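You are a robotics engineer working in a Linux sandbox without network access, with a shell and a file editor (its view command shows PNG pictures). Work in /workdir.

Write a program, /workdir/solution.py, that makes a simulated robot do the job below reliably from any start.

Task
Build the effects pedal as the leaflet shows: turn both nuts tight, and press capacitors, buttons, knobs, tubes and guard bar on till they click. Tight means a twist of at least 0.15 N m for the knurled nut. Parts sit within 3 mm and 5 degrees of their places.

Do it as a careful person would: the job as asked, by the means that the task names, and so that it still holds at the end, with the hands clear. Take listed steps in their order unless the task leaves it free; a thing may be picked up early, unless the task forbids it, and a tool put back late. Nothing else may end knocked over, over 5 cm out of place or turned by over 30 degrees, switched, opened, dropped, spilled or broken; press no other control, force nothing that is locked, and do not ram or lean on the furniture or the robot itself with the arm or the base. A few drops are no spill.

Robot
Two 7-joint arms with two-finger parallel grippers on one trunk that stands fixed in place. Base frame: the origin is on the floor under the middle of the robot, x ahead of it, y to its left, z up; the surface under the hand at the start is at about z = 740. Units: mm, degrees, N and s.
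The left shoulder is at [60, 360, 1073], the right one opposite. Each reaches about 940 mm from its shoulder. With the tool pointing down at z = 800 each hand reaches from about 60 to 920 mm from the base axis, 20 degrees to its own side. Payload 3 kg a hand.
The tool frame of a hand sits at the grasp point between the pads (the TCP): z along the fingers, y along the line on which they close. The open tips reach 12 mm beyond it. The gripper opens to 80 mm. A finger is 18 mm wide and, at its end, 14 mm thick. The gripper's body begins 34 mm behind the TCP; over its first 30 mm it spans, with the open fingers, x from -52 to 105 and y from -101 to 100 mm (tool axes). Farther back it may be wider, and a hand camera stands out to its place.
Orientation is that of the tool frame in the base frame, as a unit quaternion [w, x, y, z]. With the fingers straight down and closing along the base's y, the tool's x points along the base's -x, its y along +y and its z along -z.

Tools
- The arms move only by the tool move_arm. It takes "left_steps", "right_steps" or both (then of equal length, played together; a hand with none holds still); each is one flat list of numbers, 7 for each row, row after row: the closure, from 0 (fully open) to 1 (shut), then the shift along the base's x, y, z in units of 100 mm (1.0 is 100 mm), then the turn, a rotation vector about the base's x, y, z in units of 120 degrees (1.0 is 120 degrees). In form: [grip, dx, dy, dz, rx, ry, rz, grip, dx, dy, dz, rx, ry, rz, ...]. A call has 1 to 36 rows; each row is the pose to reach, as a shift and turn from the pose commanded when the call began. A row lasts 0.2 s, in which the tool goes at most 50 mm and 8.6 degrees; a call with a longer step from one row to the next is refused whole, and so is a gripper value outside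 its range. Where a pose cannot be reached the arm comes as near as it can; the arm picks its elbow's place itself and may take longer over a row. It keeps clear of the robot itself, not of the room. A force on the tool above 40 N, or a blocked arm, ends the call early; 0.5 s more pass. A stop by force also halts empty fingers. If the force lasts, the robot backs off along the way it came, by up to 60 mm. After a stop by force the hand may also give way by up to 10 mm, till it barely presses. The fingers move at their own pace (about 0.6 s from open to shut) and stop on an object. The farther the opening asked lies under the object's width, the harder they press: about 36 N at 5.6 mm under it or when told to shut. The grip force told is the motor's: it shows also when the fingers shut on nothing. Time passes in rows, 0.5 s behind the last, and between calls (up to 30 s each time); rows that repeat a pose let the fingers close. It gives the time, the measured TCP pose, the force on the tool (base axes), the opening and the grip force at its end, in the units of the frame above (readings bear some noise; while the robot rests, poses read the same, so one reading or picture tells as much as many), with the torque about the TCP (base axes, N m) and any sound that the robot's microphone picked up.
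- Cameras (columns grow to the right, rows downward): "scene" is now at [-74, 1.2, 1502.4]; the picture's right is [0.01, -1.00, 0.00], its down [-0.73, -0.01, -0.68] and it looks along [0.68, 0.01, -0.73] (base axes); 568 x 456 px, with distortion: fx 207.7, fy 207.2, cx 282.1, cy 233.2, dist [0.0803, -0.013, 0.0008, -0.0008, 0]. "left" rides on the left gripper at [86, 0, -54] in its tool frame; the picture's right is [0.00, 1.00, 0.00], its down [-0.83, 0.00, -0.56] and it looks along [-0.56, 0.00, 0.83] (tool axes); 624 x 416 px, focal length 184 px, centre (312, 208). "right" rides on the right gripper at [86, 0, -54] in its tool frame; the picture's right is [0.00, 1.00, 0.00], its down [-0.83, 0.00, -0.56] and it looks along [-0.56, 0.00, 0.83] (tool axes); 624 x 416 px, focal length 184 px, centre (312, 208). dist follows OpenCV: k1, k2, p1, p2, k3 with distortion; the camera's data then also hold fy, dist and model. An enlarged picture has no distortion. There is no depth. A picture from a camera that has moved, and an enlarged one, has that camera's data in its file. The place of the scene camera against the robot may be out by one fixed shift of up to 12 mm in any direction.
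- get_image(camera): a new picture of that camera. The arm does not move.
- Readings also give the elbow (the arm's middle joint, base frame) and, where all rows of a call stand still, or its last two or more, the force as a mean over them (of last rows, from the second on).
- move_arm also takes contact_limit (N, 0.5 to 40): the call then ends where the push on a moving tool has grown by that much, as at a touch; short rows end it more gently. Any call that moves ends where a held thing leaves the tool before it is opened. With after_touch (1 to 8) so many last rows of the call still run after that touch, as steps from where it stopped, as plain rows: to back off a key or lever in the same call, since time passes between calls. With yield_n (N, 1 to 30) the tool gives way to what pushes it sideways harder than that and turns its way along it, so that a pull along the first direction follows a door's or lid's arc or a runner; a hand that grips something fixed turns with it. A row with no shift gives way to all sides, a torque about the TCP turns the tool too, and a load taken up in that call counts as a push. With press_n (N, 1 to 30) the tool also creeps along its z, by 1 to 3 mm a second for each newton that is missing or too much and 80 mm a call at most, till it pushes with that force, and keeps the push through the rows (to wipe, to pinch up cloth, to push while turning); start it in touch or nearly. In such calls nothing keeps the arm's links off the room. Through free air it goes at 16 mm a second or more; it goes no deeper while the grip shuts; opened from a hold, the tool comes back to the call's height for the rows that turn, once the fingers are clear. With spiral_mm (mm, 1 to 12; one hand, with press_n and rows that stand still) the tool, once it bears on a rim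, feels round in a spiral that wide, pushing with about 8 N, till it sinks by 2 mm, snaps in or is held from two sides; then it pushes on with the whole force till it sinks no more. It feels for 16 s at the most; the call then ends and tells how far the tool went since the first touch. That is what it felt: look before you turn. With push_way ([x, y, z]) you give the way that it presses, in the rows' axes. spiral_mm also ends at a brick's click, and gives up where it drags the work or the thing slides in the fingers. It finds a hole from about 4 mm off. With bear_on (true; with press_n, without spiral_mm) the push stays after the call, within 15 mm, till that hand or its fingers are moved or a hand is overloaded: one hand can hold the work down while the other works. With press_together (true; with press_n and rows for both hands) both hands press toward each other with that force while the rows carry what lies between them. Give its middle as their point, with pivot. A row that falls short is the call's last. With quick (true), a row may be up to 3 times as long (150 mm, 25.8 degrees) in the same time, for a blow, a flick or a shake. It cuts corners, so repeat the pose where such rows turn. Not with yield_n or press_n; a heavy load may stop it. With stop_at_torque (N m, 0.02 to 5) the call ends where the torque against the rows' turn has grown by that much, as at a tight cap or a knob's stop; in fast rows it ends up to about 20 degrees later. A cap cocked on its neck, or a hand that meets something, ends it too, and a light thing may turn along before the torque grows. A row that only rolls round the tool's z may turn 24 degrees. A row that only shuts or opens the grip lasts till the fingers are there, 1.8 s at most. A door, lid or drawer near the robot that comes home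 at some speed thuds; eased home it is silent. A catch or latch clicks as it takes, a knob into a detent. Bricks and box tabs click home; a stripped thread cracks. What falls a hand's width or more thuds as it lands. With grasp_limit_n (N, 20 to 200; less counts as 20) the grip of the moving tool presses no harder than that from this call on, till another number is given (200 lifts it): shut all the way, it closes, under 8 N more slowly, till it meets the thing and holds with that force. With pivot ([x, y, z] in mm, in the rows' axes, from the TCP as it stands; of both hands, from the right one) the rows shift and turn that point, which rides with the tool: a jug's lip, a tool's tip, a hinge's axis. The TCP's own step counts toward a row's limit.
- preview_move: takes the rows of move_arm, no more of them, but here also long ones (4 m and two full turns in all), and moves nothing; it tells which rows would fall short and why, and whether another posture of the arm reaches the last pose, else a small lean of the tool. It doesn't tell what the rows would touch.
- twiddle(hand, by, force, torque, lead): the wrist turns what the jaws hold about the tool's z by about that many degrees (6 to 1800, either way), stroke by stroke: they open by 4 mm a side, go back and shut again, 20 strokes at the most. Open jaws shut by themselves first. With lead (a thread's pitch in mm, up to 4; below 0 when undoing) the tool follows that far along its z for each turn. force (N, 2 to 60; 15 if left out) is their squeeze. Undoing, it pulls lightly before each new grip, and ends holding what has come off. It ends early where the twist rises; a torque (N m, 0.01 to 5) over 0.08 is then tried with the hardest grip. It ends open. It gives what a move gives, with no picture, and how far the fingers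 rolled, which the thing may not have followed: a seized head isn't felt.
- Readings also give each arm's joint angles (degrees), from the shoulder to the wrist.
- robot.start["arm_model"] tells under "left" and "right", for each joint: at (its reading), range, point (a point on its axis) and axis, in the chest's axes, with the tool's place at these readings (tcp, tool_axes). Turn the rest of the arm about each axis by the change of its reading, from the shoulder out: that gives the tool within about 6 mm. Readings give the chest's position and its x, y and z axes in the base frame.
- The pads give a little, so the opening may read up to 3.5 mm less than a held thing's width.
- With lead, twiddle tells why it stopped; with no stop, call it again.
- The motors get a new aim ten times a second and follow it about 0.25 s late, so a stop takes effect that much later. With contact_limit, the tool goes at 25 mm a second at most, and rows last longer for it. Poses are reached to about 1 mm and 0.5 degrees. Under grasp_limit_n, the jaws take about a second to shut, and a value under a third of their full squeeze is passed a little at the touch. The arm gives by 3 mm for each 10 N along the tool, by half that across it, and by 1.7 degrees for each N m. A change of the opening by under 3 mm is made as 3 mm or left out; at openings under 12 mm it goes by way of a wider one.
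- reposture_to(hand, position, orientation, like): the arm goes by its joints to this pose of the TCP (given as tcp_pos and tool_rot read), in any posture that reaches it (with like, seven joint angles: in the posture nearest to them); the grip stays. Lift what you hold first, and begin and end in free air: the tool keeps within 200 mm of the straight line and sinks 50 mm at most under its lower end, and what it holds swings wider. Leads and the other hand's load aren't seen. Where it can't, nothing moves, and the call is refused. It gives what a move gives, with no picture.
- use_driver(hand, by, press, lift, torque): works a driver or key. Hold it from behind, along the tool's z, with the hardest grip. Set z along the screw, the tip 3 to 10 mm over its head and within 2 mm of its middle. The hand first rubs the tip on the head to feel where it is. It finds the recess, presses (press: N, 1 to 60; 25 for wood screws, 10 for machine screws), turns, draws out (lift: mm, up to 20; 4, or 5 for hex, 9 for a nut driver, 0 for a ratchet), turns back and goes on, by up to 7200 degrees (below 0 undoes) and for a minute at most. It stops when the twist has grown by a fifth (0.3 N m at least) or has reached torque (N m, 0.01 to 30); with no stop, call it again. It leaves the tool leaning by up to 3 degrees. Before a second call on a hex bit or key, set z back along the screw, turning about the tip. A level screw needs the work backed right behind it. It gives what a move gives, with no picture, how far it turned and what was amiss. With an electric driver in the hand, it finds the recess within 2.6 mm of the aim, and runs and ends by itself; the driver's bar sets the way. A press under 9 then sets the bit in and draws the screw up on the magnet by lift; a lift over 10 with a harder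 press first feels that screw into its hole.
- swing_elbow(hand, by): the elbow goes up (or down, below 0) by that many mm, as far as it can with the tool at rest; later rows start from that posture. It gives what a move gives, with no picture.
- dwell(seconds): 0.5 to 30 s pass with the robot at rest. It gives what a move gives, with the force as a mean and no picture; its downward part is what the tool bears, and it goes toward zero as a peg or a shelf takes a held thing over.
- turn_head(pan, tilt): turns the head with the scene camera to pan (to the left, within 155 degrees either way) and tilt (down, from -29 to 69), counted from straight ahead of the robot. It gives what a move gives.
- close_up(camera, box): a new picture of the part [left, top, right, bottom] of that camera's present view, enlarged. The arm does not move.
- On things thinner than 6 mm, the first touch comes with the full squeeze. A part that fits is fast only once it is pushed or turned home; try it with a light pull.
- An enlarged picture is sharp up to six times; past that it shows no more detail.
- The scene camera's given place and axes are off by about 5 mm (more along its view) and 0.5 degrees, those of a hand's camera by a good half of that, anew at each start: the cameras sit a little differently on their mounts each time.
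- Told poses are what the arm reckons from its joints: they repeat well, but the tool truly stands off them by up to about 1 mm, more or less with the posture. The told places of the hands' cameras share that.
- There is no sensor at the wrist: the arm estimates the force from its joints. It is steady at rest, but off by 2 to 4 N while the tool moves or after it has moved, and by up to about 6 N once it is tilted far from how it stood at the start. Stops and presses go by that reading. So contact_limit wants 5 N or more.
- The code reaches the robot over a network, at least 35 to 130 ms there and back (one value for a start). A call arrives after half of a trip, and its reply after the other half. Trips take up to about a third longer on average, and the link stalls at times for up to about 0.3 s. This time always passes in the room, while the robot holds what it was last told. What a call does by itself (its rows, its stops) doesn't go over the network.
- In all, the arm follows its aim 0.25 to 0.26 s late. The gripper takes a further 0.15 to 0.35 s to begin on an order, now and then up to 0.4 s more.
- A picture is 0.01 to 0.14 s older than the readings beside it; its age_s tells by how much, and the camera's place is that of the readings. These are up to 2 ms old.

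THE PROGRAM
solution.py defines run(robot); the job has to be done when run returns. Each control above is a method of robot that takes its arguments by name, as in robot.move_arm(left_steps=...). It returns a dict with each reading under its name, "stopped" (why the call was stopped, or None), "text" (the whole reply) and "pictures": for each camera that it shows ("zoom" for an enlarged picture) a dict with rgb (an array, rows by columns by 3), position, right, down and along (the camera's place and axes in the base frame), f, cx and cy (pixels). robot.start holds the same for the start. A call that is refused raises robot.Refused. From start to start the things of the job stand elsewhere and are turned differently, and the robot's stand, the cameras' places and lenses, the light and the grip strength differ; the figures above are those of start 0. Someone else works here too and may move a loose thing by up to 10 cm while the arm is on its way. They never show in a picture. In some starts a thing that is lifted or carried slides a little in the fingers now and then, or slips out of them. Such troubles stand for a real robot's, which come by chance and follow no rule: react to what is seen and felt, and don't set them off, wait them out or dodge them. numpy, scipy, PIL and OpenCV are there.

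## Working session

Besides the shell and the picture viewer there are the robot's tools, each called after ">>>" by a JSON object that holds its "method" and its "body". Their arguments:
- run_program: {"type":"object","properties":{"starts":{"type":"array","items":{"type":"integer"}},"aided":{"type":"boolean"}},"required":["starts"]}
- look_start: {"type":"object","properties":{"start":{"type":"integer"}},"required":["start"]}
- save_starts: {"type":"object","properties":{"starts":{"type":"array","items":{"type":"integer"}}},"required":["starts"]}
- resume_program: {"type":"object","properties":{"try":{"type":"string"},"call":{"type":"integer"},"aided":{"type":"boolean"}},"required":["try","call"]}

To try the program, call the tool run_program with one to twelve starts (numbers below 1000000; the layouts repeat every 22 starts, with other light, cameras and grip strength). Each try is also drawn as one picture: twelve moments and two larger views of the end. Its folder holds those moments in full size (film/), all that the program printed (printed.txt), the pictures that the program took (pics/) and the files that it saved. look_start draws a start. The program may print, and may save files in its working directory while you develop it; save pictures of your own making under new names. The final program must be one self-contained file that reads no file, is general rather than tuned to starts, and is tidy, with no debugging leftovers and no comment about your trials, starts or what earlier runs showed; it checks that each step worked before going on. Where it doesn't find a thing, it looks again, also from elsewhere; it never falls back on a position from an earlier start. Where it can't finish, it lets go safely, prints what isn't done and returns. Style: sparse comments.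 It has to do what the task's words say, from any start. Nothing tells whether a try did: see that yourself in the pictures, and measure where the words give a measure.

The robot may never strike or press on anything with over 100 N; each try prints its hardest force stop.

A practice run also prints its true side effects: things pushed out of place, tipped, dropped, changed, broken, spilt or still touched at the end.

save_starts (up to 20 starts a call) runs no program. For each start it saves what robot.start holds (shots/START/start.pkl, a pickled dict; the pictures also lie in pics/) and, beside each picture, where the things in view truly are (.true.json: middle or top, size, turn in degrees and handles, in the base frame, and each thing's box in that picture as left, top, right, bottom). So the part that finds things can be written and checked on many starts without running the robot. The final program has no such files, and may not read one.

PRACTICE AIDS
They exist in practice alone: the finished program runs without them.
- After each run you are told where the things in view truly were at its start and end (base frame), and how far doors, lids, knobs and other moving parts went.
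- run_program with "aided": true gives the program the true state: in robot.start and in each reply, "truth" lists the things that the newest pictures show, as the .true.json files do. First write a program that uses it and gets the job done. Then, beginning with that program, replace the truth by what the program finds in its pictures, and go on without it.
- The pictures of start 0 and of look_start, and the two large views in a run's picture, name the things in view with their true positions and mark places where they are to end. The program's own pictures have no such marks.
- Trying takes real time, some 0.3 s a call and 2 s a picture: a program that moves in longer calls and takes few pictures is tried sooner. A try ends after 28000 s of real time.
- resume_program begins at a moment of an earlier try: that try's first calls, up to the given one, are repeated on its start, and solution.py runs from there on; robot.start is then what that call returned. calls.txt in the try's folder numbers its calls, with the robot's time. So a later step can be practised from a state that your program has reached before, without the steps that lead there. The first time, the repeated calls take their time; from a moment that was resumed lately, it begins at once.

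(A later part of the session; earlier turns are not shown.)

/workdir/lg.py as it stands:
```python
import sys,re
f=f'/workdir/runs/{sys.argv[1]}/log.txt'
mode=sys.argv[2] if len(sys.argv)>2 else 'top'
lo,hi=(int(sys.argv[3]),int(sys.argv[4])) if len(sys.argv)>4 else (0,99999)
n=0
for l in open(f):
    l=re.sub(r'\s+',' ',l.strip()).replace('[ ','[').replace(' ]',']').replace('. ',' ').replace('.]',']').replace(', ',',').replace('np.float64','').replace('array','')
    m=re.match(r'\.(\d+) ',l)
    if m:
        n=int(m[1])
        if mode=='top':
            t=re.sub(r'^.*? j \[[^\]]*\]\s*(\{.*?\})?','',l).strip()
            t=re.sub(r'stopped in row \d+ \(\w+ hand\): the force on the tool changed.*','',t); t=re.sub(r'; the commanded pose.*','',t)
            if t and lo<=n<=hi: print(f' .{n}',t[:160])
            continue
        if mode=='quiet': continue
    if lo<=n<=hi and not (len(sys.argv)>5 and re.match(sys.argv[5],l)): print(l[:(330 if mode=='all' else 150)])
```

>>> {"method": "run_program", "body": {"starts": [0,1,2,3,4,5,6,7,8,9,10,11], "aided": true}}

```text
start 0: the program ran to its end; ended at 2510 s after 949 calls; force stops 0; side effects: none; picture: runs/018_start0/film.png
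truly, at the start (base frame, mm): circuit board middle [557.0, 211.0, 777.0], turned 63.0 degrees; transformer middle [524.0, -37.0, 761.0], turned 139.0 degrees; pedal cover middle [690.0, 185.0, 772.0], turned -90.0 degrees; blue capacitor middle [772.0, -10.0, 756.0], turned 145.0 degrees; blue capacitor middle [723.0, 53.0, 756.0], turned 123.0 degrees; knurled nut middle [533.0, -301.0, 754.0], turned 96.0 degrees; knurled nut middle [477.0, -332.0, 754.0], turned -31.0 degrees; foot button middle [755.0, -173.0, 756.0], turned 64.0 degrees; foot button middle [672.0, -335.0, 756.0], turned 96.0 degrees; cream knob middle [481.0, -246.0, 757.0], turned -93.0 degrees; yellow knob middle [792.0, -274.0, 757.0], turned -60.0 degrees; teal knob middle [829.0, -319.0, 749.0], turned -103.0 degrees; amplifier tube middle [483.0, -104.0, 759.0], turned -49.0 degrees; amplifier tube middle [705.0, -274.0, 759.0], turned 110.0 degrees; guard bar middle [740.0, -290.0, 783.0], turned -90.0 degrees; pedal base middle [655.0, -60.0, 783.0], turned -90.0 degrees
truly, at the end (base frame, mm): circuit board middle [682.0, -62.0, 787.0], turned -91.0 degrees; transformer middle [622.0, -60.0, 772.0], turned -91.0 degrees; pedal cover middle [656.0, -61.0, 778.0], turned -91.0 degrees; blue capacitor middle [697.0, -9.0, 779.0], turned 65.0 degrees; blue capacitor middle [695.0, -115.0, 779.0], turned 130.0 degrees; knurled nut middle [620.0, -8.0, 802.0], turned 160.0 degrees; knurled nut middle [619.0, -112.0, 802.0], turned 46.0 degrees; foot button middle [620.0, -8.0, 816.0], turned 137.0 degrees; foot button middle [619.0, -112.0, 816.0], turned 170.0 degrees; cream knob middle [664.0, -18.0, 807.0], turned -48.0 degrees; yellow knob middle [663.0, -62.0, 807.0], turned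 -157.0 degrees; teal knob middle [662.0, -106.0, 807.0], turned -9.0 degrees; amplifier tube middle [695.0, -86.0, 811.0], turned -44.0 degrees; amplifier tube middle [696.0, -38.0, 811.0], turned -164.0 degrees; guard bar middle [526.0, 26.0, 754.0], turned -1.0 degrees; blue plug middle [921.0, -547.0, 746.0], turned 90.0 degrees
Stopped: no guard bar is to be found
Not done: guard bar

start 1: the program ran to its end; ended at 1328 s after 673 calls; force stops 0; side effects: none; picture: runs/018_start1/film.png
truly, at the start (base frame, mm): circuit board middle [500.0, 285.0, 778.0], turned -90.0 degrees; transformer middle [507.0, 155.0, 761.0], turned 94.0 degrees; pedal cover middle [632.0, 333.0, 772.0], turned -7.0 degrees; blue capacitor middle [417.0, -181.0, 756.0], turned 68.0 degrees; blue capacitor middle [441.0, 296.0, 756.0], turned 77.0 degrees; knurled nut middle [477.0, -161.0, 754.0], turned 165.0 degrees; knurled nut middle [484.0, -70.0, 754.0], turned -158.0 degrees; foot button middle [398.0, -57.0, 751.0], turned -92.0 degrees; foot button middle [717.0, -59.0, 756.0], turned -133.0 degrees; cream knob middle [707.0, 85.0, 757.0], turned 130.0 degrees; yellow knob middle [627.0, -204.0, 757.0], turned -153.0 degrees; teal knob middle [627.0, -62.0, 757.0], turned -177.0 degrees; amplifier tube middle [511.0, 81.0, 759.0], turned -154.0 degrees; amplifier tube middle [741.0, -114.0, 759.0], turned 153.0 degrees; guard bar middle [690.0, -190.0, 783.0], turned -90.0 degrees; pedal base middle [605.0, 40.0, 783.0], turned -90.0 degrees
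truly, at the end (base frame, mm): circuit board middle [631.0, 41.0, 787.0], turned -90.0 degrees; transformer middle [571.0, 40.0, 772.0], turned -90.0 degrees; pedal cover middle [605.0, 41.0, 778.0], turned -90.0 degrees; blue capacitor middle [645.0, 94.0, 779.0], turned 73.0 degrees; knurled nut middle [569.0, -12.0, 802.0], turned -129.0 degrees; knurled nut middle [568.0, 92.0, 802.0], turned 118.0 degrees; foot button middle [568.0, 92.0, 816.0], turned -87.0 degrees; foot button middle [569.0, -12.0, 816.0], turned -57.0 degrees; cream knob middle [612.0, 84.0, 807.0], turned 100.0 degrees; yellow knob middle [612.0, 40.0, 807.0], turned -77.0 degrees; teal knob middle [612.0, -4.0, 807.0], turned -70.0 degrees; amplifier tube middle [645.0, 17.0, 811.0], turned -43.0 degrees; amplifier tube middle [645.0, 65.0, 811.0], turned -163.0 degrees; guard bar middle [645.0, 41.0, 827.0], turned -90.0 degrees; teal t-shirt middle [879.0, 532.0, 783.0], its own corners (two of the hem, then the upper outer ends) [[971.0, 542.0, 743.0], [868.0, 517.0, 743.0], [962.0, 644.0, 755.0], [947.0, 473.0, 741.0]], the middle of its top edge [769.0, 564.0, 745.0], 12% lying open; purple plug middle [871.0, -517.0, 746.0], turned 90.0 degrees
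The pedal is built.

start 2: the program ran to its end; ended at 1331 s after 650 calls; force stops 0; side effects: none; picture: runs/018_start2/film.png
truly, at the start (base frame, mm): circuit board middle [470.0, 158.0, 777.0], turned 146.0 degrees; transformer middle [602.0, 65.0, 761.0], turned -80.0 degrees; pedal cover middle [640.0, 185.0, 772.0], turned -90.0 degrees; blue capacitor middle [643.0, -300.0, 756.0], turned -68.0 degrees; blue capacitor middle [730.0, 77.0, 756.0], turned 22.0 degrees; knurled nut middle [569.0, -246.0, 754.0], turned -115.0 degrees; knurled nut middle [575.0, -301.0, 754.0], turned 31.0 degrees; foot button middle [444.0, -123.0, 756.0], turned -98.0 degrees; foot button middle [404.0, -173.0, 752.0], turned -9.0 degrees; cream knob middle [735.0, -142.0, 757.0], turned 66.0 degrees; yellow knob middle [436.0, -256.0, 757.0], turned 78.0 degrees; teal knob middle [659.0, -178.0, 757.0], turned 74.0 degrees; amplifier tube middle [456.0, -29.0, 759.0], turned -164.0 degrees; amplifier tube middle [705.0, -62.0, 759.0], turned 136.0 degrees; guard bar middle [690.0, -290.0, 783.0], turned -90.0 degrees; pedal base middle [605.0, -60.0, 783.0], turned -90.0 degrees
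truly, at the end (base frame, mm): circuit board middle [643.0, -70.0, 787.0], turned -119.0 degrees; transformer middle [591.0, -42.0, 772.0], turned -118.0 degrees; pedal cover middle [621.0, -58.0, 778.0], turned -119.0 degrees; blue capacitor middle [681.0, -30.0, 779.0], turned -137.0 degrees; blue capacitor middle [630.0, -123.0, 779.0], turned -79.0 degrees; knurled nut middle [569.0, -246.0, 754.0], turned -115.0 degrees; knurled nut middle [564.0, -86.0, 802.0], turned 62.0 degrees; foot button middle [444.0, -123.0, 756.0], turned -98.0 degrees; foot button middle [614.0, 5.0, 816.0], turned 35.0 degrees; cream knob middle [735.0, -142.0, 757.0], turned 66.0 degrees; yellow knob middle [436.0, -256.0, 757.0], turned 78.0 degrees; teal knob middle [659.0, -181.0, 757.0], turned 71.0 degrees; amplifier tube middle [457.0, -29.0, 759.0], turned -164.0 degrees; amplifier tube middle [708.0, -64.0, 759.0], turned 148.0 degrees; guard bar middle [690.0, -290.0, 783.0], turned -90.0 degrees; blue plug middle [871.0, -547.0, 746.0], turned 90.0 degrees
Stopped: the nut could not be fitted
Not done: nut, button, button, cream knob, yellow knob, teal knob, tube, tube, guard bar

start 3: the program ran to its end; ended at 1321 s after 657 calls; force stops 0; side effects: none; picture: runs/018_start3/film.png
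truly, at the start (base frame, mm): circuit board middle [483.0, 278.0, 774.0], turned 28.0 degrees; transformer middle [527.0, -116.0, 761.0], turned -136.0 degrees; pedal cover middle [654.0, 310.0, 772.0], turned -80.0 degrees; blue capacitor middle [429.0, -64.0, 756.0], turned 17.0 degrees; blue capacitor middle [513.0, 5.0, 756.0], turned -18.0 degrees; knurled nut middle [472.0, -3.0, 754.0], turned 162.0 degrees; knurled nut middle [694.0, 11.0, 754.0], turned -173.0 degrees; foot button middle [453.0, -164.0, 756.0], turned -82.0 degrees; foot button middle [595.0, -123.0, 756.0], turned -28.0 degrees; cream knob middle [394.0, -182.0, 749.0], turned -93.0 degrees; yellow knob middle [424.0, -107.0, 757.0], turned -168.0 degrees; teal knob middle [730.0, -236.0, 757.0], turned -109.0 degrees; amplifier tube middle [405.0, -310.0, 750.0], turned -163.0 degrees; amplifier tube middle [741.0, -72.0, 759.0], turned 37.0 degrees; guard bar middle [690.0, -190.0, 783.0], turned -90.0 degrees; pedal base middle [605.0, 40.0, 783.0], turned -90.0 degrees
truly, at the end (base frame, mm): circuit board middle [631.0, 38.0, 787.0], turned -91.0 degrees; transformer middle [572.0, 39.0, 772.0], turned 89.0 degrees; pedal cover middle [606.0, 39.0, 778.0], turned -91.0 degrees; blue capacitor middle [645.0, 91.0, 779.0], turned 48.0 degrees; blue capacitor middle [645.0, -15.0, 779.0], turned -49.0 degrees; knurled nut middle [569.0, -13.0, 802.0], turned -139.0 degrees; knurled nut middle [694.0, 11.0, 754.0], turned -173.0 degrees; foot button middle [453.0, -164.0, 756.0], turned -82.0 degrees; foot button middle [595.0, -123.0, 756.0], turned -28.0 degrees; cream knob middle [394.0, -182.0, 749.0], turned -93.0 degrees; yellow knob middle [424.0, -107.0, 757.0], turned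 -168.0 degrees; teal knob middle [730.0, -236.0, 757.0], turned -109.0 degrees; amplifier tube middle [405.0, -310.0, 750.0], turned -163.0 degrees; amplifier tube middle [741.0, -72.0, 759.0], turned 37.0 degrees; guard bar middle [690.0, -190.0, 783.0], turned -90.0 degrees; teal t-shirt middle [879.0, 532.0, 783.0], its own corners (two of the hem, then the upper outer ends) [[971.0, 542.0, 743.0], [868.0, 517.0, 743.0], [962.0, 644.0, 755.0], [947.0, 473.0, 741.0]], the middle of its top edge [769.0, 564.0, 745.0], 12% lying open
Stopped: the nut could not be fitted
Not done: nut, button, button, cream knob, yellow knob, teal knob, tube, tube, guard bar

start 4: the program ran to its end; ended at 435 s after 241 calls; force stops 0; side effects: none; picture: runs/018_start4/film.png
truly, at the start (base frame, mm): circuit board middle [466.0, 191.0, 775.0], turned 130.0 degrees; transformer middle [681.0, -186.0, 761.0], turned 62.0 degrees; pedal cover middle [643.0, 223.0, 772.0], turned 26.0 degrees; blue capacitor middle [422.0, -326.0, 756.0], turned -51.0 degrees; blue capacitor middle [435.0, -182.0, 756.0], turned -94.0 degrees; knurled nut middle [731.0, -70.0, 754.0], turned -23.0 degrees; knurled nut middle [605.0, -236.0, 754.0], turned -30.0 degrees; foot button middle [511.0, -248.0, 756.0], turned -157.0 degrees; foot button middle [630.0, -313.0, 756.0], turned 33.0 degrees; cream knob middle [430.0, -265.0, 757.0], turned -33.0 degrees; yellow knob middle [520.0, -45.0, 757.0], turned 82.0 degrees; teal knob middle [528.0, -173.0, 757.0], turned 83.0 degrees; amplifier tube middle [422.0, -130.0, 759.0], turned 82.0 degrees; amplifier tube middle [486.0, -134.0, 759.0], turned 19.0 degrees; guard bar middle [690.0, -290.0, 783.0], turned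 -90.0 degrees; pedal base middle [605.0, -60.0, 783.0], turned -90.0 degrees
truly, at the end (base frame, mm): circuit board middle [628.0, -59.0, 787.0], turned -92.0 degrees; transformer middle [569.0, -57.0, 772.0], turned -92.0 degrees; pedal cover middle [643.0, 223.0, 772.0], turned 26.0 degrees; blue capacitor middle [635.0, -115.0, 784.0], turned -55.0 degrees; blue capacitor middle [644.0, -7.0, 779.0], turned -113.0 degrees; knurled nut middle [490.0, 5.0, 754.0], turned 22.0 degrees; knurled nut middle [605.0, -236.0, 754.0], turned -30.0 degrees; foot button middle [511.0, -248.0, 756.0], turned -157.0 degrees; foot button middle [630.0, -313.0, 756.0], turned 33.0 degrees; cream knob middle [430.0, -265.0, 757.0], turned -33.0 degrees; yellow knob middle [520.0, -45.0, 757.0], turned 82.0 degrees; teal knob middle [528.0, -173.0, 757.0], turned 83.0 degrees; amplifier tube middle [422.0, -130.0, 759.0], turned 82.0 degrees; amplifier tube middle [486.0, -134.0, 759.0], turned 19.0 degrees; guard bar middle [690.0, -290.0, 783.0], turned -90.0 degrees; blue plug middle [871.0, -547.0, 746.0], turned 90.0 degrees
Stopped: the capacitor could not be fitted
Not done: capacitor, cover, nut, nut, button, button, cream knob, yellow knob, teal knob, tube, tube, guard bar

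start 5: the program ran to its end; ended at 1095 s after 509 calls; force stops 0; side effects: none; picture: runs/018_start5/film.png
truly, at the start (base frame, mm): circuit board middle [600.0, 235.0, 778.0], turned -90.0 degrees; transformer middle [767.0, -130.0, 761.0], turned -2.0 degrees; pedal cover middle [740.0, 235.0, 772.0], turned -90.0 degrees; blue capacitor middle [550.0, 26.0, 756.0], turned -59.0 degrees; blue capacitor middle [579.0, 135.0, 756.0], turned -45.0 degrees; knurled nut middle [686.0, 123.0, 754.0], turned -165.0 degrees; knurled nut middle [592.0, -75.0, 754.0], turned -61.0 degrees; foot button middle [835.0, -65.0, 756.0], turned -71.0 degrees; foot button middle [525.0, -80.0, 756.0], turned -178.0 degrees; cream knob middle [625.0, -202.0, 757.0], turned 141.0 degrees; yellow knob middle [755.0, -262.0, 757.0], turned -70.0 degrees; teal knob middle [816.0, 52.0, 757.0], turned -85.0 degrees; amplifier tube middle [581.0, -121.0, 759.0], turned -93.0 degrees; amplifier tube middle [683.0, -174.0, 759.0], turned -43.0 degrees; guard bar middle [790.0, -240.0, 783.0], turned -90.0 degrees; pedal base middle [705.0, -10.0, 783.0], turned -90.0 degrees
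truly, at the end (base frame, mm): circuit board middle [731.0, -10.0, 787.0], turned -92.0 degrees; transformer middle [671.0, -9.0, 772.0], turned -92.0 degrees; pedal cover middle [705.0, -10.0, 778.0], turned -92.0 degrees; blue capacitor middle [747.0, 42.0, 779.0], turned -129.0 degrees; blue capacitor middle [743.0, -64.0, 779.0], turned 110.0 degrees; knurled nut middle [667.0, -60.0, 802.0], turned 101.0 degrees; knurled nut middle [670.0, 44.0, 802.0], turned -3.0 degrees; foot button middle [670.0, 44.0, 816.0], turned 31.0 degrees; foot button middle [667.0, -60.0, 816.0], turned -105.0 degrees; cream knob middle [713.0, 35.0, 807.0], turned -176.0 degrees; yellow knob middle [712.0, -9.0, 807.0], turned 15.0 degrees; teal knob middle [575.0, -20.0, 757.0], turned -130.0 degrees; amplifier tube middle [582.0, -121.0, 759.0], turned -93.0 degrees; amplifier tube middle [684.0, -173.0, 759.0], turned -43.0 degrees; guard bar middle [791.0, -239.0, 783.0], turned -90.0 degrees; pedal base middle [704.0, -10.0, 783.0], turned -92.0 degrees
Stopped: the teal knob could not be fitted
Not done: teal knob, tube, tube, guard bar

start 6: the program ran to its end; ended at 2174 s after 892 calls; force stops 0; side effects: none; picture: runs/018_start6/film.png
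truly, at the start (base frame, mm): circuit board middle [563.0, 265.0, 777.0], turned -75.0 degrees; transformer middle [468.0, 242.0, 761.0], turned -53.0 degrees; pedal cover middle [743.0, 211.0, 772.0], turned -90.0 degrees; blue capacitor middle [456.0, 140.0, 747.0], turned -180.0 degrees; blue capacitor middle [627.0, 117.0, 756.0], turned 21.0 degrees; knurled nut middle [623.0, 153.0, 754.0], turned 77.0 degrees; knurled nut middle [672.0, -120.0, 754.0], turned 92.0 degrees; foot button middle [754.0, 43.0, 756.0], turned -65.0 degrees; foot button middle [788.0, -201.0, 756.0], turned 151.0 degrees; cream knob middle [504.0, -29.0, 757.0], turned -89.0 degrees; yellow knob middle [443.0, -76.0, 749.0], turned -94.0 degrees; teal knob middle [538.0, 38.0, 757.0], turned -127.0 degrees; amplifier tube middle [483.0, -131.0, 759.0], turned -91.0 degrees; amplifier tube middle [786.0, -132.0, 759.0], turned 122.0 degrees; guard bar middle [740.0, -240.0, 783.0], turned -90.0 degrees; pedal base middle [655.0, -10.0, 783.0], turned -90.0 degrees
truly, at the end (base frame, mm): circuit board middle [679.0, -13.0, 787.0], turned -93.0 degrees; transformer middle [619.0, -11.0, 772.0], turned 87.0 degrees; pedal cover middle [653.0, -12.0, 778.0], turned -93.0 degrees; blue capacitor middle [690.0, -66.0, 779.0], turned -52.0 degrees; blue capacitor middle [695.0, 39.0, 779.0], turned -113.0 degrees; knurled nut middle [614.0, -62.0, 802.0], turned -23.0 degrees; knurled nut middle [619.0, 42.0, 802.0], turned 160.0 degrees; foot button middle [619.0, 42.0, 816.0], turned -143.0 degrees; foot button middle [614.0, -62.0, 816.0], turned 52.0 degrees; cream knob middle [662.0, 32.0, 807.0], turned -17.0 degrees; yellow knob middle [660.0, -12.0, 807.0], turned 115.0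 degrees; teal knob middle [658.0, -56.0, 807.0], turned 156.0 degrees; amplifier tube middle [692.0, -37.0, 811.0], turned 134.0 degrees; amplifier tube middle [694.0, 10.0, 811.0], turned -165.0 degrees; guard bar middle [738.0, -27.0, 773.0], turned -92.0 degrees; teal t-shirt middle [929.0, 482.0, 783.0], its own corners (two of the hem, then the upper outer ends) [[1021.0, 492.0, 743.0], [918.0, 467.0, 743.0], [1012.0, 594.0, 755.0], [997.0, 423.0, 741.0]], the middle of its top edge [819.0, 514.0, 745.0], 12% lying open
Stopped: no guard bar is to be found
Not done: guard bar

start 7: the program ran to its end; ended at 1425 s after 723 calls; force stops 0; side effects: none; picture: runs/018_start7/film.png
truly, at the start (base frame, mm): circuit board middle [550.0, 235.0, 778.0], turned -90.0 degrees; transformer middle [593.0, -156.0, 761.0], turned 175.0 degrees; pedal cover middle [701.0, 272.0, 772.0], turned 138.0 degrees; blue capacitor middle [762.0, -76.0, 756.0], turned 156.0 degrees; blue capacitor middle [566.0, 75.0, 756.0], turned 6.0 degrees; knurled nut middle [475.0, -62.0, 754.0], turned 114.0 degrees; knurled nut middle [596.0, -203.0, 754.0], turned 37.0 degrees; foot button middle [488.0, 130.0, 756.0], turned -64.0 degrees; foot button middle [507.0, -142.0, 756.0], turned 54.0 degrees; cream knob middle [442.0, -185.0, 749.0], turned 79.0 degrees; yellow knob middle [445.0, -348.0, 749.0], turned -73.0 degrees; teal knob middle [518.0, -10.0, 757.0], turned 45.0 degrees; amplifier tube middle [668.0, -254.0, 759.0], turned -110.0 degrees; amplifier tube middle [799.0, -277.0, 759.0], turned -1.0 degrees; guard bar middle [740.0, -240.0, 783.0], turned -90.0 degrees; pedal base middle [655.0, -10.0, 783.0], turned -90.0 degrees
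truly, at the end (base frame, mm): circuit board middle [681.0, -9.0, 787.0], turned -90.0 degrees; transformer middle [621.0, -10.0, 772.0], turned 90.0 degrees; pedal cover middle [655.0, -10.0, 778.0], turned -90.0 degrees; blue capacitor middle [694.0, 44.0, 779.0], turned 48.0 degrees; blue capacitor middle [695.0, -62.0, 779.0], turned -48.0 degrees; knurled nut middle [618.0, 42.0, 802.0], turned 26.0 degrees; knurled nut middle [618.0, -62.0, 802.0], turned 101.0 degrees; foot button middle [618.0, 42.0, 816.0], turned -124.0 degrees; foot button middle [618.0, -62.0, 816.0], turned 133.0 degrees; cream knob middle [661.0, 35.0, 807.0], turned -167.0 degrees; yellow knob middle [662.0, -9.0, 807.0], turned 83.0 degrees; teal knob middle [662.0, -53.0, 807.0], turned 0.0 degrees; amplifier tube middle [695.0, 15.0, 811.0], turned -163.0 degrees; amplifier tube middle [695.0, -33.0, 811.0], turned -43.0 degrees; guard bar middle [695.0, -10.0, 827.0], turned -90.0 degrees; teal t-shirt middle [929.0, 482.0, 783.0], its own corners (two of the hem, then the upper outer ends) [[1021.0, 492.0, 743.0], [918.0, 467.0, 743.0], [1012.0, 594.0, 755.0], [997.0, 423.0, 741.0]], the middle of its top edge [819.0, 514.0, 745.0], 12% lying open
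The pedal is built.

start 8: the program ran to its end; ended at 1280 s after 621 calls; force stops 0; side effects: none; picture: runs/018_start8/film.png
truly, at the start (base frame, mm): circuit board middle [461.0, 322.0, 775.0], turned 150.0 degrees; transformer middle [539.0, 162.0, 761.0], turned 90.0 degrees; pedal cover middle [640.0, 285.0, 772.0], turned -90.0 degrees; blue capacitor middle [404.0, -278.0, 750.0], turned 175.0 degrees; blue capacitor middle [518.0, 102.0, 756.0], turned 105.0 degrees; knurled nut middle [431.0, -192.0, 754.0], turned 155.0 degrees; knurled nut middle [500.0, -78.0, 754.0], turned -112.0 degrees; foot button middle [482.0, -210.0, 756.0], turned 123.0 degrees; foot button middle [728.0, -75.0, 756.0], turned -35.0 degrees; cream knob middle [745.0, -233.0, 757.0], turned 112.0 degrees; yellow knob middle [607.0, -149.0, 757.0], turned -173.0 degrees; teal knob middle [431.0, 65.0, 757.0], turned 102.0 degrees; amplifier tube middle [638.0, -108.0, 759.0], turned 60.0 degrees; amplifier tube middle [489.0, 59.0, 759.0], turned -124.0 degrees; guard bar middle [690.0, -190.0, 783.0], turned -90.0 degrees; pedal base middle [605.0, 40.0, 783.0], turned -90.0 degrees
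truly, at the end (base frame, mm): circuit board middle [631.0, 41.0, 787.0], turned -91.0 degrees; transformer middle [571.0, 43.0, 772.0], turned -91.0 degrees; pedal cover middle [605.0, 43.0, 778.0], turned -91.0 degrees; blue capacitor middle [646.0, 94.0, 779.0], turned -126.0 degrees; blue capacitor middle [644.0, -12.0, 779.0], turned 108.0 degrees; knurled nut middle [569.0, 95.0, 802.0], turned -126.0 degrees; knurled nut middle [568.0, -9.0, 802.0], turned -45.0 degrees; foot button middle [569.0, 95.0, 816.0], turned -148.0 degrees; foot button middle [568.0, -9.0, 816.0], turned 41.0 degrees; cream knob middle [612.0, 86.0, 807.0], turned -6.0 degrees; yellow knob middle [612.0, 42.0, 807.0], turned -98.0 degrees; teal knob middle [611.0, -2.0, 807.0], turned 144.0 degrees; amplifier tube middle [645.0, 65.0, 811.0], turned -164.0 degrees; amplifier tube middle [490.0, 59.0, 759.0], turned -124.0 degrees; guard bar middle [690.0, -190.0, 783.0], turned -90.0 degrees; teal t-shirt middle [879.0, 532.0, 783.0], its own corners (two of the hem, then the upper outer ends) [[971.0, 542.0, 743.0], [868.0, 517.0, 743.0], [962.0, 644.0, 755.0], [947.0, 473.0, 741.0]], the middle of its top edge [769.0, 564.0, 745.0], 12% lying open
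Stopped: the tube could not be fitted
Not done: tube, guard bar

start 9: the program ran to its end; ended at 197 s after 142 calls; force stops 0; side effects: none; picture: runs/018_start9/film.png
truly, at the start (base frame, mm): circuit board middle [293.0, 268.0, 770.0], turned 76.0 degrees; transformer middle [421.0, 137.0, 761.0], turned -68.0 degrees; pedal cover middle [496.0, 283.0, 772.0], turned -138.0 degrees; blue capacitor middle [563.0, 70.0, 756.0], turned -12.0 degrees; blue capacitor middle [275.0, 28.0, 756.0], turned 0.0 degrees; knurled nut middle [277.0, -90.0, 754.0], turned 145.0 degrees; knurled nut middle [390.0, -239.0, 754.0], turned -49.0 degrees; foot button middle [283.0, -179.0, 756.0], turned -66.0 degrees; foot button middle [338.0, -91.0, 756.0], turned -107.0 degrees; cream knob middle [584.0, -12.0, 757.0], turned 124.0 degrees; yellow knob middle [269.0, -22.0, 757.0], turned 43.0 degrees; teal knob middle [506.0, -137.0, 757.0], turned -159.0 degrees; amplifier tube middle [549.0, -77.0, 759.0], turned 86.0 degrees; amplifier tube middle [278.0, -296.0, 759.0], turned 84.0 degrees; guard bar middle [540.0, -240.0, 783.0], turned -90.0 degrees; pedal base middle [455.0, -10.0, 783.0], turned -90.0 degrees
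truly, at the end (base frame, mm): circuit board middle [480.0, -10.0, 787.0], turned -90.0 degrees; transformer middle [534.0, 143.0, 761.0], turned 90.0 degrees; pedal cover middle [496.0, 283.0, 772.0], turned -138.0 degrees; blue capacitor middle [563.0, 70.0, 756.0], turned -12.0 degrees; blue capacitor middle [275.0, 28.0, 756.0], turned 0.0 degrees; knurled nut middle [277.0, -90.0, 754.0], turned 145.0 degrees; knurled nut middle [390.0, -239.0, 754.0], turned -49.0 degrees; foot button middle [283.0, -179.0, 756.0], turned -66.0 degrees; foot button middle [338.0, -91.0, 756.0], turned -107.0 degrees; cream knob middle [584.0, -12.0, 757.0], turned 124.0 degrees; yellow knob middle [269.0, -22.0, 757.0], turned 43.0 degrees; teal knob middle [506.0, -137.0, 757.0], turned -159.0 degrees; amplifier tube middle [549.0, -77.0, 759.0], turned 86.0 degrees; amplifier tube middle [278.0, -296.0, 759.0], turned 84.0 degrees; guard bar middle [540.0, -240.0, 783.0], turned -90.0 degrees; pedal base middle [455.0, -10.0, 783.0], turned -90.0 degrees
Stopped: the transformer could not be fitted
Not done: transformer, capacitor, capacitor, cover, nut, nut, button, button, cream knob, yellow knob, teal knob, tube, tube, guard bar

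start 10: the program ran to its end; ended at 986 s after 421 calls; force stops 0; side effects: none; picture: runs/018_start10/film.png
truly, at the start (base frame, mm): circuit board middle [606.0, 185.0, 770.0], turned -63.0 degrees; transformer middle [756.0, 224.0, 761.0], turned -105.0 degrees; pedal cover middle [822.0, 339.0, 772.0], turned -176.0 degrees; blue capacitor middle [658.0, 90.0, 756.0], turned -4.0 degrees; blue capacitor middle [892.0, -90.0, 756.0], turned -31.0 degrees; knurled nut middle [729.0, -54.0, 754.0], turned 161.0 degrees; knurled nut middle [567.0, 51.0, 754.0], turned 19.0 degrees; foot button middle [627.0, -41.0, 756.0], turned 35.0 degrees; foot button middle [622.0, 72.0, 756.0], turned -178.0 degrees; cream knob middle [863.0, 155.0, 757.0], turned 161.0 degrees; yellow knob middle [809.0, -102.0, 757.0], turned 172.0 degrees; teal knob middle [546.0, -109.0, 749.0], turned -75.0 degrees; amplifier tube middle [580.0, -22.0, 759.0], turned 110.0 degrees; amplifier tube middle [659.0, -150.0, 759.0], turned -170.0 degrees; guard bar middle [840.0, -140.0, 783.0], turned -90.0 degrees; pedal base middle [755.0, 90.0, 783.0], turned -90.0 degrees
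truly, at the end (base frame, mm): circuit board middle [785.0, 93.0, 787.0], turned -89.0 degrees; transformer middle [724.0, 92.0, 772.0], turned -89.0 degrees; pedal cover middle [822.0, 339.0, 772.0], turned -176.0 degrees; blue capacitor middle [798.0, 146.0, 779.0], turned -108.0 degrees; blue capacitor middle [892.0, -90.0, 756.0], turned -31.0 degrees; knurled nut middle [729.0, -54.0, 754.0], turned 161.0 degrees; knurled nut middle [567.0, 51.0, 754.0], turned 19.0 degrees; foot button middle [627.0, -41.0, 756.0], turned 35.0 degrees; foot button middle [622.0, 72.0, 756.0], turned -178.0 degrees; cream knob middle [641.0, 22.0, 757.0], turned 161.0 degrees; yellow knob middle [610.0, -99.0, 757.0], turned -98.0 degrees; teal knob middle [546.0, -109.0, 749.0], turned -75.0 degrees; amplifier tube middle [580.0, -22.0, 759.0], turned 110.0 degrees; amplifier tube middle [659.0, -150.0, 759.0], turned -170.0 degrees; guard bar middle [773.0, -150.0, 754.0], turned 180.0 degrees
Stopped: the capacitor could not be fitted
Not done: capacitor, cover, nut, nut, button, button, cream knob, yellow knob, teal knob, tube, tube, guard bar

start 11: the program ran to its end; ended at 1538 s after 702 calls; force stops 0; side effects: none; picture: runs/018_start11/film.png
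truly, at the start (base frame, mm): circuit board middle [593.0, 115.0, 777.0], turned 98.0 degrees; transformer middle [501.0, -65.0, 758.0], turned 110.0 degrees; pedal cover middle [742.0, 209.0, 772.0], turned 22.0 degrees; blue capacitor middle [581.0, -152.0, 756.0], turned 104.0 degrees; blue capacitor middle [503.0, -318.0, 747.0], turned -178.0 degrees; knurled nut middle [576.0, -289.0, 754.0], turned 35.0 degrees; knurled nut middle [530.0, -270.0, 754.0], turned 18.0 degrees; foot button middle [803.0, 85.0, 756.0], turned 13.0 degrees; foot button middle [543.0, -166.0, 756.0], turned -67.0 degrees; cream knob middle [811.0, -197.0, 757.0], turned -118.0 degrees; yellow knob middle [753.0, -317.0, 757.0], turned -133.0 degrees; teal knob middle [609.0, -7.0, 757.0], turned -118.0 degrees; amplifier tube middle [744.0, -206.0, 759.0], turned 25.0 degrees; amplifier tube middle [602.0, -61.0, 759.0], turned -66.0 degrees; guard bar middle [790.0, -290.0, 783.0], turned -90.0 degrees; pedal base middle [705.0, -60.0, 783.0], turned -90.0 degrees
truly, at the end (base frame, mm): circuit board middle [730.0, -63.0, 787.0], turned -92.0 degrees; transformer middle [671.0, -61.0, 772.0], turned 88.0 degrees; pedal cover middle [704.0, -62.0, 778.0], turned -91.0 degrees; blue capacitor middle [743.0, -117.0, 779.0], turned 132.0 degrees; blue capacitor middle [746.0, -11.0, 779.0], turned 117.0 degrees; knurled nut middle [670.0, -9.0, 802.0], turned 97.0 degrees; knurled nut middle [667.0, -113.0, 802.0], turned 82.0 degrees; foot button middle [670.0, -9.0, 816.0], turned -63.0 degrees; foot button middle [667.0, -113.0, 816.0], turned 7.0 degrees; cream knob middle [712.0, -19.0, 807.0], turned -75.0 degrees; yellow knob middle [711.0, -63.0, 807.0], turned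 -60.0 degrees; teal knob middle [710.0, -107.0, 807.0], turned -90.0 degrees; amplifier tube middle [744.0, -88.0, 811.0], turned -43.0 degrees; amplifier tube middle [602.0, -61.0, 759.0], turned -66.0 degrees; guard bar middle [791.0, -290.0, 783.0], turned -90.0 degrees
Stopped: the tube could not be fitted
Not done: tube, guard bar
```

```bash
cd /workdir; for s in 0 1 2 3 4 5 6 7 8 9 10 11; do echo "== $s"; grep -E "^(TROUBLE|BUG|CLEAR|CARRY|RETRY|NOT DONE|SLID|PRESS HOME|[A-Za-z]*Error)" runs/018_start$s/log.txt | cut -c1-110 | uniq -c | head -24; done
```

```text
== 0
      1 CARRY capacitor ('left', 2.6, np.float64(30.0), 15) to [539.9  20.5 756.2]
      1 NOT DONE capacitor TRUE d [0.1 0.1 0.3] tilt 0 yaw 67.0 t 231.7
      1 PRESS HOME [ 0.6 -0.1 -2.1] True
      1 NOT DONE nut TRUE d [-0.3  0.  -0.1] tilt 0 yaw 160.0 t 992.9
      1 CARRY teal knob None to None
      1 CARRY guard bar ('right', 3.3, 22, 42) to [524.9  35.5 766.8]
      1 TROUBLE the guard bar is not where it was seen
      1 TROUBLE no guard bar is to be found
      1 CARRY guard bar None to None
      1 TROUBLE there is no way to take the guard bar
      1 CARRY guard bar None to None
      1 TROUBLE there is no way to take the guard bar
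      1 TROUBLE the guard bar is not where it was seen
      1 TROUBLE no guard bar is to be found
      3 TROUBLE the guard bar is not where it was seen
== 1
      1 CARRY button ('left', 0.9, np.float64(33.0), 0) to [489.7   0.3 760.8]
      1 CARRY tube ('right', 2.0, np.float64(30.6), 14) to [ 534.7 -104.7  759.6]
      1 CARRY tube ('left', 7.5, np.float64(67.0), 30) to [474.7   0.3 759.6]
== 2
      1 TROUBLE the nut slipped out of the right hand
      1 TROUBLE the nut is not where it was seen
      1 CARRY nut ('right', 2.8, np.float64(20.0), 15) to [489.8  34.9 761.8]
      1 TROUBLE the nut has moved
      1 CARRY nut ('right', 2.4, np.float64(20.0), 1) to [489.8  34.9 761.8]
      1 TROUBLE the nut has moved
      1 CARRY nut ('right', 3.3, np.float64(20.0), 15) to [489.8  34.9 761.8]
      1 TROUBLE the nut has moved
      1 NOT DONE nut TRUE d [ -5.9 -76.7  -1. ] tilt 0 yaw 62.0 t 989.0
      1 TROUBLE the nut does not sit in its place
     13 TROUBLE the nut is not where it was seen
== 3
      1 CARRY capacitor ('right', 2.8, np.float64(30.0), 0) to [490.   60.1 756.5]
     19 TROUBLE the nut is not where it was seen
== 4
      1 RETRY
      1 SLID 0.65 0.47 [-5.8  0.   2.   0.  19.1 -0.1]
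      1 NOT DONE capacitor TRUE d [-5.6 -2.2  4.2] tilt 0 yaw -55.0 t 310.0
      1 TROUBLE the capacitor does not sit in its place
      1 CARRY capacitor ('right', 4.3, 24, 0) to None
      1 CARRY nut ('right', 1.5, 34, 0) to [489.9   5.3 754.5]
      1 CARRY capacitor ('right', 4.3, 24, 0) to None
      1 TROUBLE there is no way to take the capacitor
      1 CARRY capacitor ('right', 4.5, 24, 0) to None
      1 TROUBLE there is no way to take the capacitor
      1 CARRY capacitor ('right', 0.9, 24, 3) to None
      1 TROUBLE there is no way to take the capacitor
      1 CARRY capacitor ('right', 0.9, 24, 2) to None
      1 TROUBLE there is no way to take the capacitor
      1 CARRY capacitor ('right', 1.4, 24, 2) to None
      1 TROUBLE there is no way to take the capacitor
      1 CARRY capacitor ('right', 1.2, 24, 2) to None
      1 TROUBLE there is no way to take the capacitor
      1 CARRY capacitor ('right', 1.4, 24, 2) to None
      1 TROUBLE there is no way to take the capacitor
      1 CARRY capacitor ('right', 1.0, 24, 2) to None
      1 TROUBLE there is no way to take the capacitor
      1 CARRY capacitor ('right', 1.4, 24, 2) to None
      1 TROUBLE there is no way to take the capacitor
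== 5
      1 CLEAR teal knob [814.9  52.6 757.2]
      1 CARRY teal knob ('left', 4.2, 29.0, 12) to [573.9 -19.5 758.2]
     13 TROUBLE the right arm did not get to its place
== 6
      1 CARRY capacitor ('left', 3.2, np.float64(30.0), 0) to [554.3  -5.2 756.4]
      1 CARRY capacitor ('left', 1.3, np.float64(24.00000000006284), 0) to [554.3  -5.2 756.4]
      1 NOT DONE guard bar TRUE d [ 46.  -12.8 -60.4] tilt 135 yaw -92.0 t 1375.5
      1 TROUBLE the guard bar does not sit in its place
      1 TROUBLE the guard bar is not where it was seen
      1 TROUBLE the fingers shut at 0 mm on the guard bar
      2 TROUBLE no guard bar is to be found
== 7
      1 TROUBLE the fingers met something beside the transformer
      1 CARRY capacitor ('right', 3.4, np.float64(30.0), 3) to [539.6 -64.9 756. ]
      1 NOT DONE capacitor TRUE d [0.5 0.  0.8] tilt 0 yaw 48.0 t 335.1
      1 PRESS HOME [ 1.1  0.4 -1.3] True
      1 TROUBLE the button slipped out of the left hand
      1 TROUBLE the fingers met something beside the cream knob
      1 CARRY yellow knob ('right', 0.3, np.float64(29.000000000053415), 0) to [524.6  55.1 758.5]
      1 CARRY tube ('right', 4.6, np.float64(67.0), 1) to [524.6 -79.9 759.3]
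== 8
      1 CARRY tube ('left', 2.0, np.float64(30.600000000054987), 13) to [504.8 -90.3 759.5]
      1 TROUBLE the tube has moved
      1 CARRY tube ('right', 5.3, np.float64(30.600000000054987), 2) to [474.8 -75.3 759.5]
      1 TROUBLE the tube is not where it was seen
      1 CARRY tube ('left', 1.8, np.float64(30.600000000054987), 13) to [ 489.8 -120.3  759.5]
      1 TROUBLE the tube has moved
      1 CARRY tube ('right', 4.8, np.float64(67.0), 2) to [489.8 -75.3 759.5]
      1 CARRY tube ('left', 2.1, np.float64(30.600000000054987), 13) to [474.8 -45.3 759.5]
      1 TROUBLE the tube has moved
      1 CARRY tube ('left', 1.7, np.float64(30.600000000054987), 13) to [474.8 -45.3 759.5]
      1 TROUBLE the tube has moved
      1 CARRY tube ('left', 2.0, np.float64(30.600000000054987), 13) to [474.8 -45.3 759.5]
      1 TROUBLE the tube has moved
      1 CARRY tube ('left', 2.0, np.float64(30.600000000054987), 13) to [474.8 -45.3 759.5]
      1 TROUBLE the tube has moved
      1 CARRY tube ('left', 1.8, np.float64(30.600000000054987), 13) to [474.8 -45.3 759.5]
      1 TROUBLE the tube has moved
      1 CARRY tube ('left', 1.9, np.float64(30.600000000054987), 13) to [474.8 -45.3 759.5]
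      1 TROUBLE the tube has moved
      1 CARRY tube ('left', 1.9, np.float64(30.600000000054987), 13) to [474.8 -45.3 759.5]
      1 TROUBLE the tube has moved
      1 CARRY tube ('left', 1.9, np.float64(30.600000000054987), 13) to [474.8 -45.3 759.5]
      1 TROUBLE the tube has moved
      1 CARRY tube ('left', 1.8, np.float64(30.600000000054987), 13) to [474.8 -45.3 759.5]
== 9
      1 TROUBLE the left arm did not get to its place
      1 SLID 0.98 0.73 [-0.3  0.1  4.3 -0.3 -1.5  0.1]
     12 TROUBLE the left arm did not get to its place
== 10
      1 CLEAR cream knob [862.3 157.3 757.5]
      1 CARRY cream knob ('left', 3.8, 29.0, 24) to [639.5  20.5 757.7]
      1 CARRY capacitor ('left', 1.4, np.float64(24.00000000006284), 0) to [609.5 -99.5 756.2]
      1 CARRY capacitor None to None
      1 CARRY guard bar ('right', 3.2, 22, 42) to [ 774.5 -159.5  766.8]
      1 CARRY capacitor ('right', 14.0, np.float64(32.12435565297673), 33) to None
      1 TROUBLE the guard bar is not where it was seen
      1 CARRY capacitor ('right', 13.1, np.float64(34.320508075697674), 34) to None
      1 TROUBLE the guard bar is not where it was seen
      1 CARRY capacitor ('right', 14.0, np.float64(32.12435565297673), 33) to None
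      1 TROUBLE the guard bar is not where it was seen
      1 CARRY capacitor ('right', 13.1, np.float64(34.320508075697674), 34) to None
      1 CARRY yellow knob ('right', 2.2, 29.0, 12) to [609.5 -99.5 757.7]
      1 TROUBLE the fingers met something beside the yellow knob
      1 CARRY capacitor ('right', 13.1, np.float64(34.320508075697674), 34) to None
      1 CARRY yellow knob ('right', 2.6, 29.0, 12) to [609.5 -99.5 757.7]
      1 TROUBLE the fingers met something beside the yellow knob
      1 CARRY capacitor ('right', 13.1, np.float64(34.320508075697674), 34) to None
      1 CARRY yellow knob ('right', 2.6, 29.0, 12) to [609.5 -99.5 757.7]
      1 TROUBLE the fingers met something beside the yellow knob
      1 CARRY capacitor ('right', 13.1, np.float64(34.320508075697674), 34) to None
      1 CARRY yellow knob ('right', 2.8, 29.0, 12) to [609.5 -99.5 757.7]
      1 TROUBLE the fingers met something beside the yellow knob
      1 CARRY capacitor ('right', 13.1, np.float64(34.320508075697674), 34) to None
== 11
      1 CARRY capacitor ('right', 0.5, np.float64(24.00000000006284), 0) to [560.    4.7 756.3]
      1 CARRY capacitor ('right', 1.5, np.float64(30.0), 0) to [560.    4.7 756.3]
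      1 SLID 0.71 0.46 [-7.  -0.1  4.8  0.   4.9  0. ]
      3 RETRY
      1 TROUBLE the yellow knob does not go into its place
      1 CARRY tube ('right', 3.1, np.float64(30.600000000054987), 25) to [560.    4.7 759.6]
      1 TROUBLE the tube has moved
      1 CARRY tube ('right', 4.5, np.float64(36.015800183909064), 1) to [560.    4.7 759.6]
      1 CARRY tube ('right', 3.0, np.float64(30.600000000054987), 25) to [560.  -40.3 759.6]
      1 TROUBLE the tube has moved
      1 CARRY tube ('right', 3.4, np.float64(30.600000000054987), 25) to [560.  -40.3 759.6]
      1 TROUBLE the tube has moved
      1 CARRY tube ('right', 3.1, np.float64(30.600000000054987), 25) to [560.  -40.3 759.6]
      1 TROUBLE the tube has moved
      1 CARRY tube ('right', 3.3, np.float64(30.600000000054987), 25) to [560.  -40.3 759.6]
      1 TROUBLE the tube has moved
      1 CARRY tube ('right', 3.3, np.float64(30.600000000054987), 25) to [560.  -40.3 759.6]
      1 TROUBLE the tube has moved
      1 CARRY tube ('right', 3.0, np.float64(30.600000000054987), 25) to [560.  -40.3 759.6]
      1 TROUBLE the tube has moved
      1 CARRY tube ('right', 3.0, np.float64(30.600000000054987), 25) to [560.  -40.3 759.6]
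      1 TROUBLE the tube has moved
      1 CARRY tube ('right', 3.2, np.float64(30.600000000054987), 25) to [560.  -40.3 759.6]
      1 TROUBLE the tube has moved
```

```bash
cd /workdir; python lg.py 018_start3 quiet 0 9999 'member|pedal|load|nut stroke' | grep -n -E "" | sed -n '1,200p' | grep -A28 -m1 "DONE nut" | cut -c1-170; echo; grep -m1 "^stock" runs/018_start3/log.txt | cut -c1-900
```

```text
63:DONE nut TRUE d [-0.4 1.5 -0.7] tilt 0 yaw -139.0 t 711.3
64:see nut [66] 0.73 [694.7 10.3 754.5] [1.8 -1.5 -0.1 0.1 -1 0] tilt 0.45 TRUE d [-0.7 0.7 -0.5] tilt 0 yaw -173.0
65:marks 1
66:PLAN nut [694.7 10.3 754.5] ('left',2.4,34) t 713.6
67:see nut [67] 0.36 [693.5 11.6 754.4] [-1.2 1.3 -0.1 0.5 -0.5 0] tilt 0.69 TRUE d [0.5 -0.6 -0.4] tilt 0 yaw -173.0
68:TROUBLE the nut is not where it was seen
69:stock guard 1.00 [689 -190 792]
70:stock guard 1.00 [689 -190 792] tube 1.09 [404 -311 751] tube 1.07 [739 -70 759] butto 1.00 [595 -122 757] yello 1.00 [423 -105 758] butto 0.96 [452 -
71:see nut [77] 0.2 [373.9 102.4 745.6] [6.9 -5.4 -6.9 54.4 71.5 0.4] tilt 0.31 TRUE d [195.1 -115.4 56.4] tilt 0 yaw -139.0
72:TROUBLE the nut is not where it was seen
73:stock guard 1.00 [689 -190 792]
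74:stock guard 1.00 [689 -190 792] tube 1.09 [404 -311 751] tube 1.06 [740 -69 760] butto 1.00 [595 -122 757] yello 0.99 [423 -105 758] butto 0.99 [453 -
75:see nut [87] 0.19 [375.5 136.8 752.5] [8.1 -5 -0 3.1 -11.5 13.5] tilt 90.44 TRUE d [193.5 -149.8 49.5] tilt 0 yaw -139.0
76:TROUBLE the nut is not where it was seen
77:stock guard 1.00 [689 -190 792]
78:stock guard 1.00 [689 -190 792] tube 1.07 [403 -312 751] tube 1.06 [739 -71 759] butto 1.00 [594 -123 757] yello 1.00 [422 -105 749] butto 0.99 [452 -
79:see nut [97] 0.22 [375.7 127.4 752.4] [7.9 -2.9 -0.1 -0.5 -0.4 -2.7] tilt 89.41 TRUE d [193.3 -140.4 49.6] tilt 0 yaw -139.0
80:TROUBLE the nut is not where it was seen
81:stock guard 1.00 [689 -190 792]
82:stock guard 1.00 [689 -190 792] tube 1.09 [404 -311 751] tube 1.06 [739 -70 760] butto 1.00 [595 -122 757] yello 1.00 [423 -105 758] butto 0.93 [453 -
83:see nut [107] 0.19 [367.4 -109.5 752.5] [-2.9 6.6 -0 -6.1 -6.2 5.3] tilt 89.71 TRUE d [201.6 96.5 49.5] tilt 0 yaw -139.0
84:TROUBLE the nut is not where it was seen
85:stock guard 1.00 [689 -190 792]
86:stock guard 1.00 [689 -190 792] tube 1.09 [404 -311 751] tube 1.04 [739 -70 760] butto 1.00 [595 -122 757] yello 1.00 [423 -106 758] butto 0.99 [453 -
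87:see nut [117] 0.21 [377.3 -78.1 752.5] [6.8 1.6 -0 -2.7 -11 -13.7] tilt 89.37 TRUE d [191.7 65.1 49.5] tilt 0 yaw -139.0
88:TROUBLE the nut is not where it was seen
89:stock guard 1.00 [689 -190 792]
90:stock guard 1.00 [689 -190 792] tube 1.08 [404 -311 751] tube 1.08 [740 -71 759] butto 1.00 [595 -123 757] yello 1.00 [423 -106 758] butto 0.96 [453 -
91:see nut [127] 0.19 [373.1 -47.7 745.5] [1.2 9.6 -7 -54.4 69.1 0.2] tilt 0.14 TRUE d [195.9 34.7 56.5] tilt 0 yaw -139.0

stock guard 1.00 [ 689. -190.  792.] circu 0.78 [480. 280. 754.] trans 0.91 [ 527. -116.  761.] cover 0.89 [652. 310. 749.] tube 1.08 [739. -71. 759.] tube 1.08 [ 404. -312.  751.] butto 1.00 [ 594. -123.  757.] yello 1.00 [ 423. -106.  758.] capac 0.99 [513.   5. 756.] butto 0.98 [ 452. -164.  757.] capac 0.97 [429. -66. 756.] teal  0.44 [826. 476. 750.] nut 0.93 [471.  -4. 754.] nut 0.93 [693.  12. 755.] cream 0.78 [ 391. -182.  750.]
```

```bash
cd /workdir; python lg.py 018_start8 quiet 0 9999 'member|pedal|load|nut stroke|stock' | grep -B4 -A26 -m1 "PLAN tube" | cut -c1-170
```

```text
pressed 10 [0.5 -0 -0.1] True
DONE teal knob TRUE d [0.6 1.4 -0.9] tilt 0 yaw 144.0 t 964.2
see tube [102] 1.09 [490.3 57.6 759.6] [-1.6 -1.3 0.4 -0 -0.1 -0.6] tilt 90.9 TRUE d [-0.3 1.4 -0.6] tilt 92 yaw -124.0
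marks 1
PLAN tube [490.3 57.6 759.6] None t 968.0
CARRY tube ('left',2.0,(30.600000000054987),13) to [504.8 -90.3 759.5]
see tube [103] 0.6 [487.4 60.2 759.3] [-2.9 2.6 -0.4 -87.7 -128.9 -83.7] tilt 91.79 TRUE d [2.6 -1.2 -0.3] tilt 92 yaw -124.0
TROUBLE the tube has moved
see tube [104] 1.06 [636.5 -107.9 759.4] [-1.8 -1.1 -0.1 0.1 0.2 0.6] tilt 91.75 TRUE d [2.5 -0.1 -0.4] tilt 92 yaw 60.0
marks 1
PLAN tube [636.5 -107.9 759.4] None t 976.8
CARRY tube ('right',5.3,(30.600000000054987),2) to [474.8 -75.3 759.5]
see tube [105] 1.11 [637.4 -107.1 759.7] [0.8 0.9 0.3 -0.2 -0.3 -0.3] tilt 91.44 TRUE d [1.6 -0.9 -0.7] tilt 92 yaw 60.0
pick tube right short 0.21 [0.4 -0.6 -0.2 0 -0.5 0.4]
see tube [107] 1.14 [475 -75.9 759.8] [0.1 -0.3 -0.6 1.3 -0 -0.2] tilt 91.42 TRUE d [-1 -2.1 -0.8] tilt 92 yaw 0.0
marks 1
PLAN tube [475 -75.9 759.8] ('left',0.3,(30.6)) t 1013.6
see tube [108] 0.19 [473 -69.2 759.5] [-2 6.6 -0.3 -1.4 -0.1 2.4] tilt 89.98 TRUE d [-2 47.2 -0.5] tilt 92 yaw 0.0
TROUBLE the tube is not where it was seen
see tube [118] 1.07 [491.7 58.8 759.5] [-1 0.2 -0.1 0.8 1.1 0.8] tilt 90.85 TRUE d [-1.7 0.2 -0.5] tilt 92 yaw -124.0
marks 1
PLAN tube [491.7 58.8 759.5] None t 1041.4
CARRY tube ('left',1.8,(30.600000000054987),13) to [489.8 -120.3 759.5]
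see tube [119] 0.63 [490.8 57.5 759.5] [-0.9 -1.2 0 82.2 123.3 101.5] tilt 88.89 TRUE d [-0.8 1.5 -0.5] tilt 92 yaw -124.0
TROUBLE the tube has moved
see tube [120] 1.0 [470 -20.6 759.4] [0.3 2 -0 0.6 -0 0.3] tilt 91.74 TRUE d [1 -1.4 -0.4] tilt 92 yaw 0.0
marks 1
PLAN tube [470 -20.6 759.4] None t 1055.7
CARRY tube ('right',4.8,(67.0),2) to [489.8 -75.3 759.5]
see tube [121] 1.23 [472.2 -20.3 759.6] [2.2 0.3 0.3 -0.5 0 -0.7] tilt 91.24 TRUE d [-1.2 -1.7 -0.6] tilt 92 yaw 0.0
pick tube right short -0.51 [0.2 0.2 0.5 -0.2 0.2 0.1]
```

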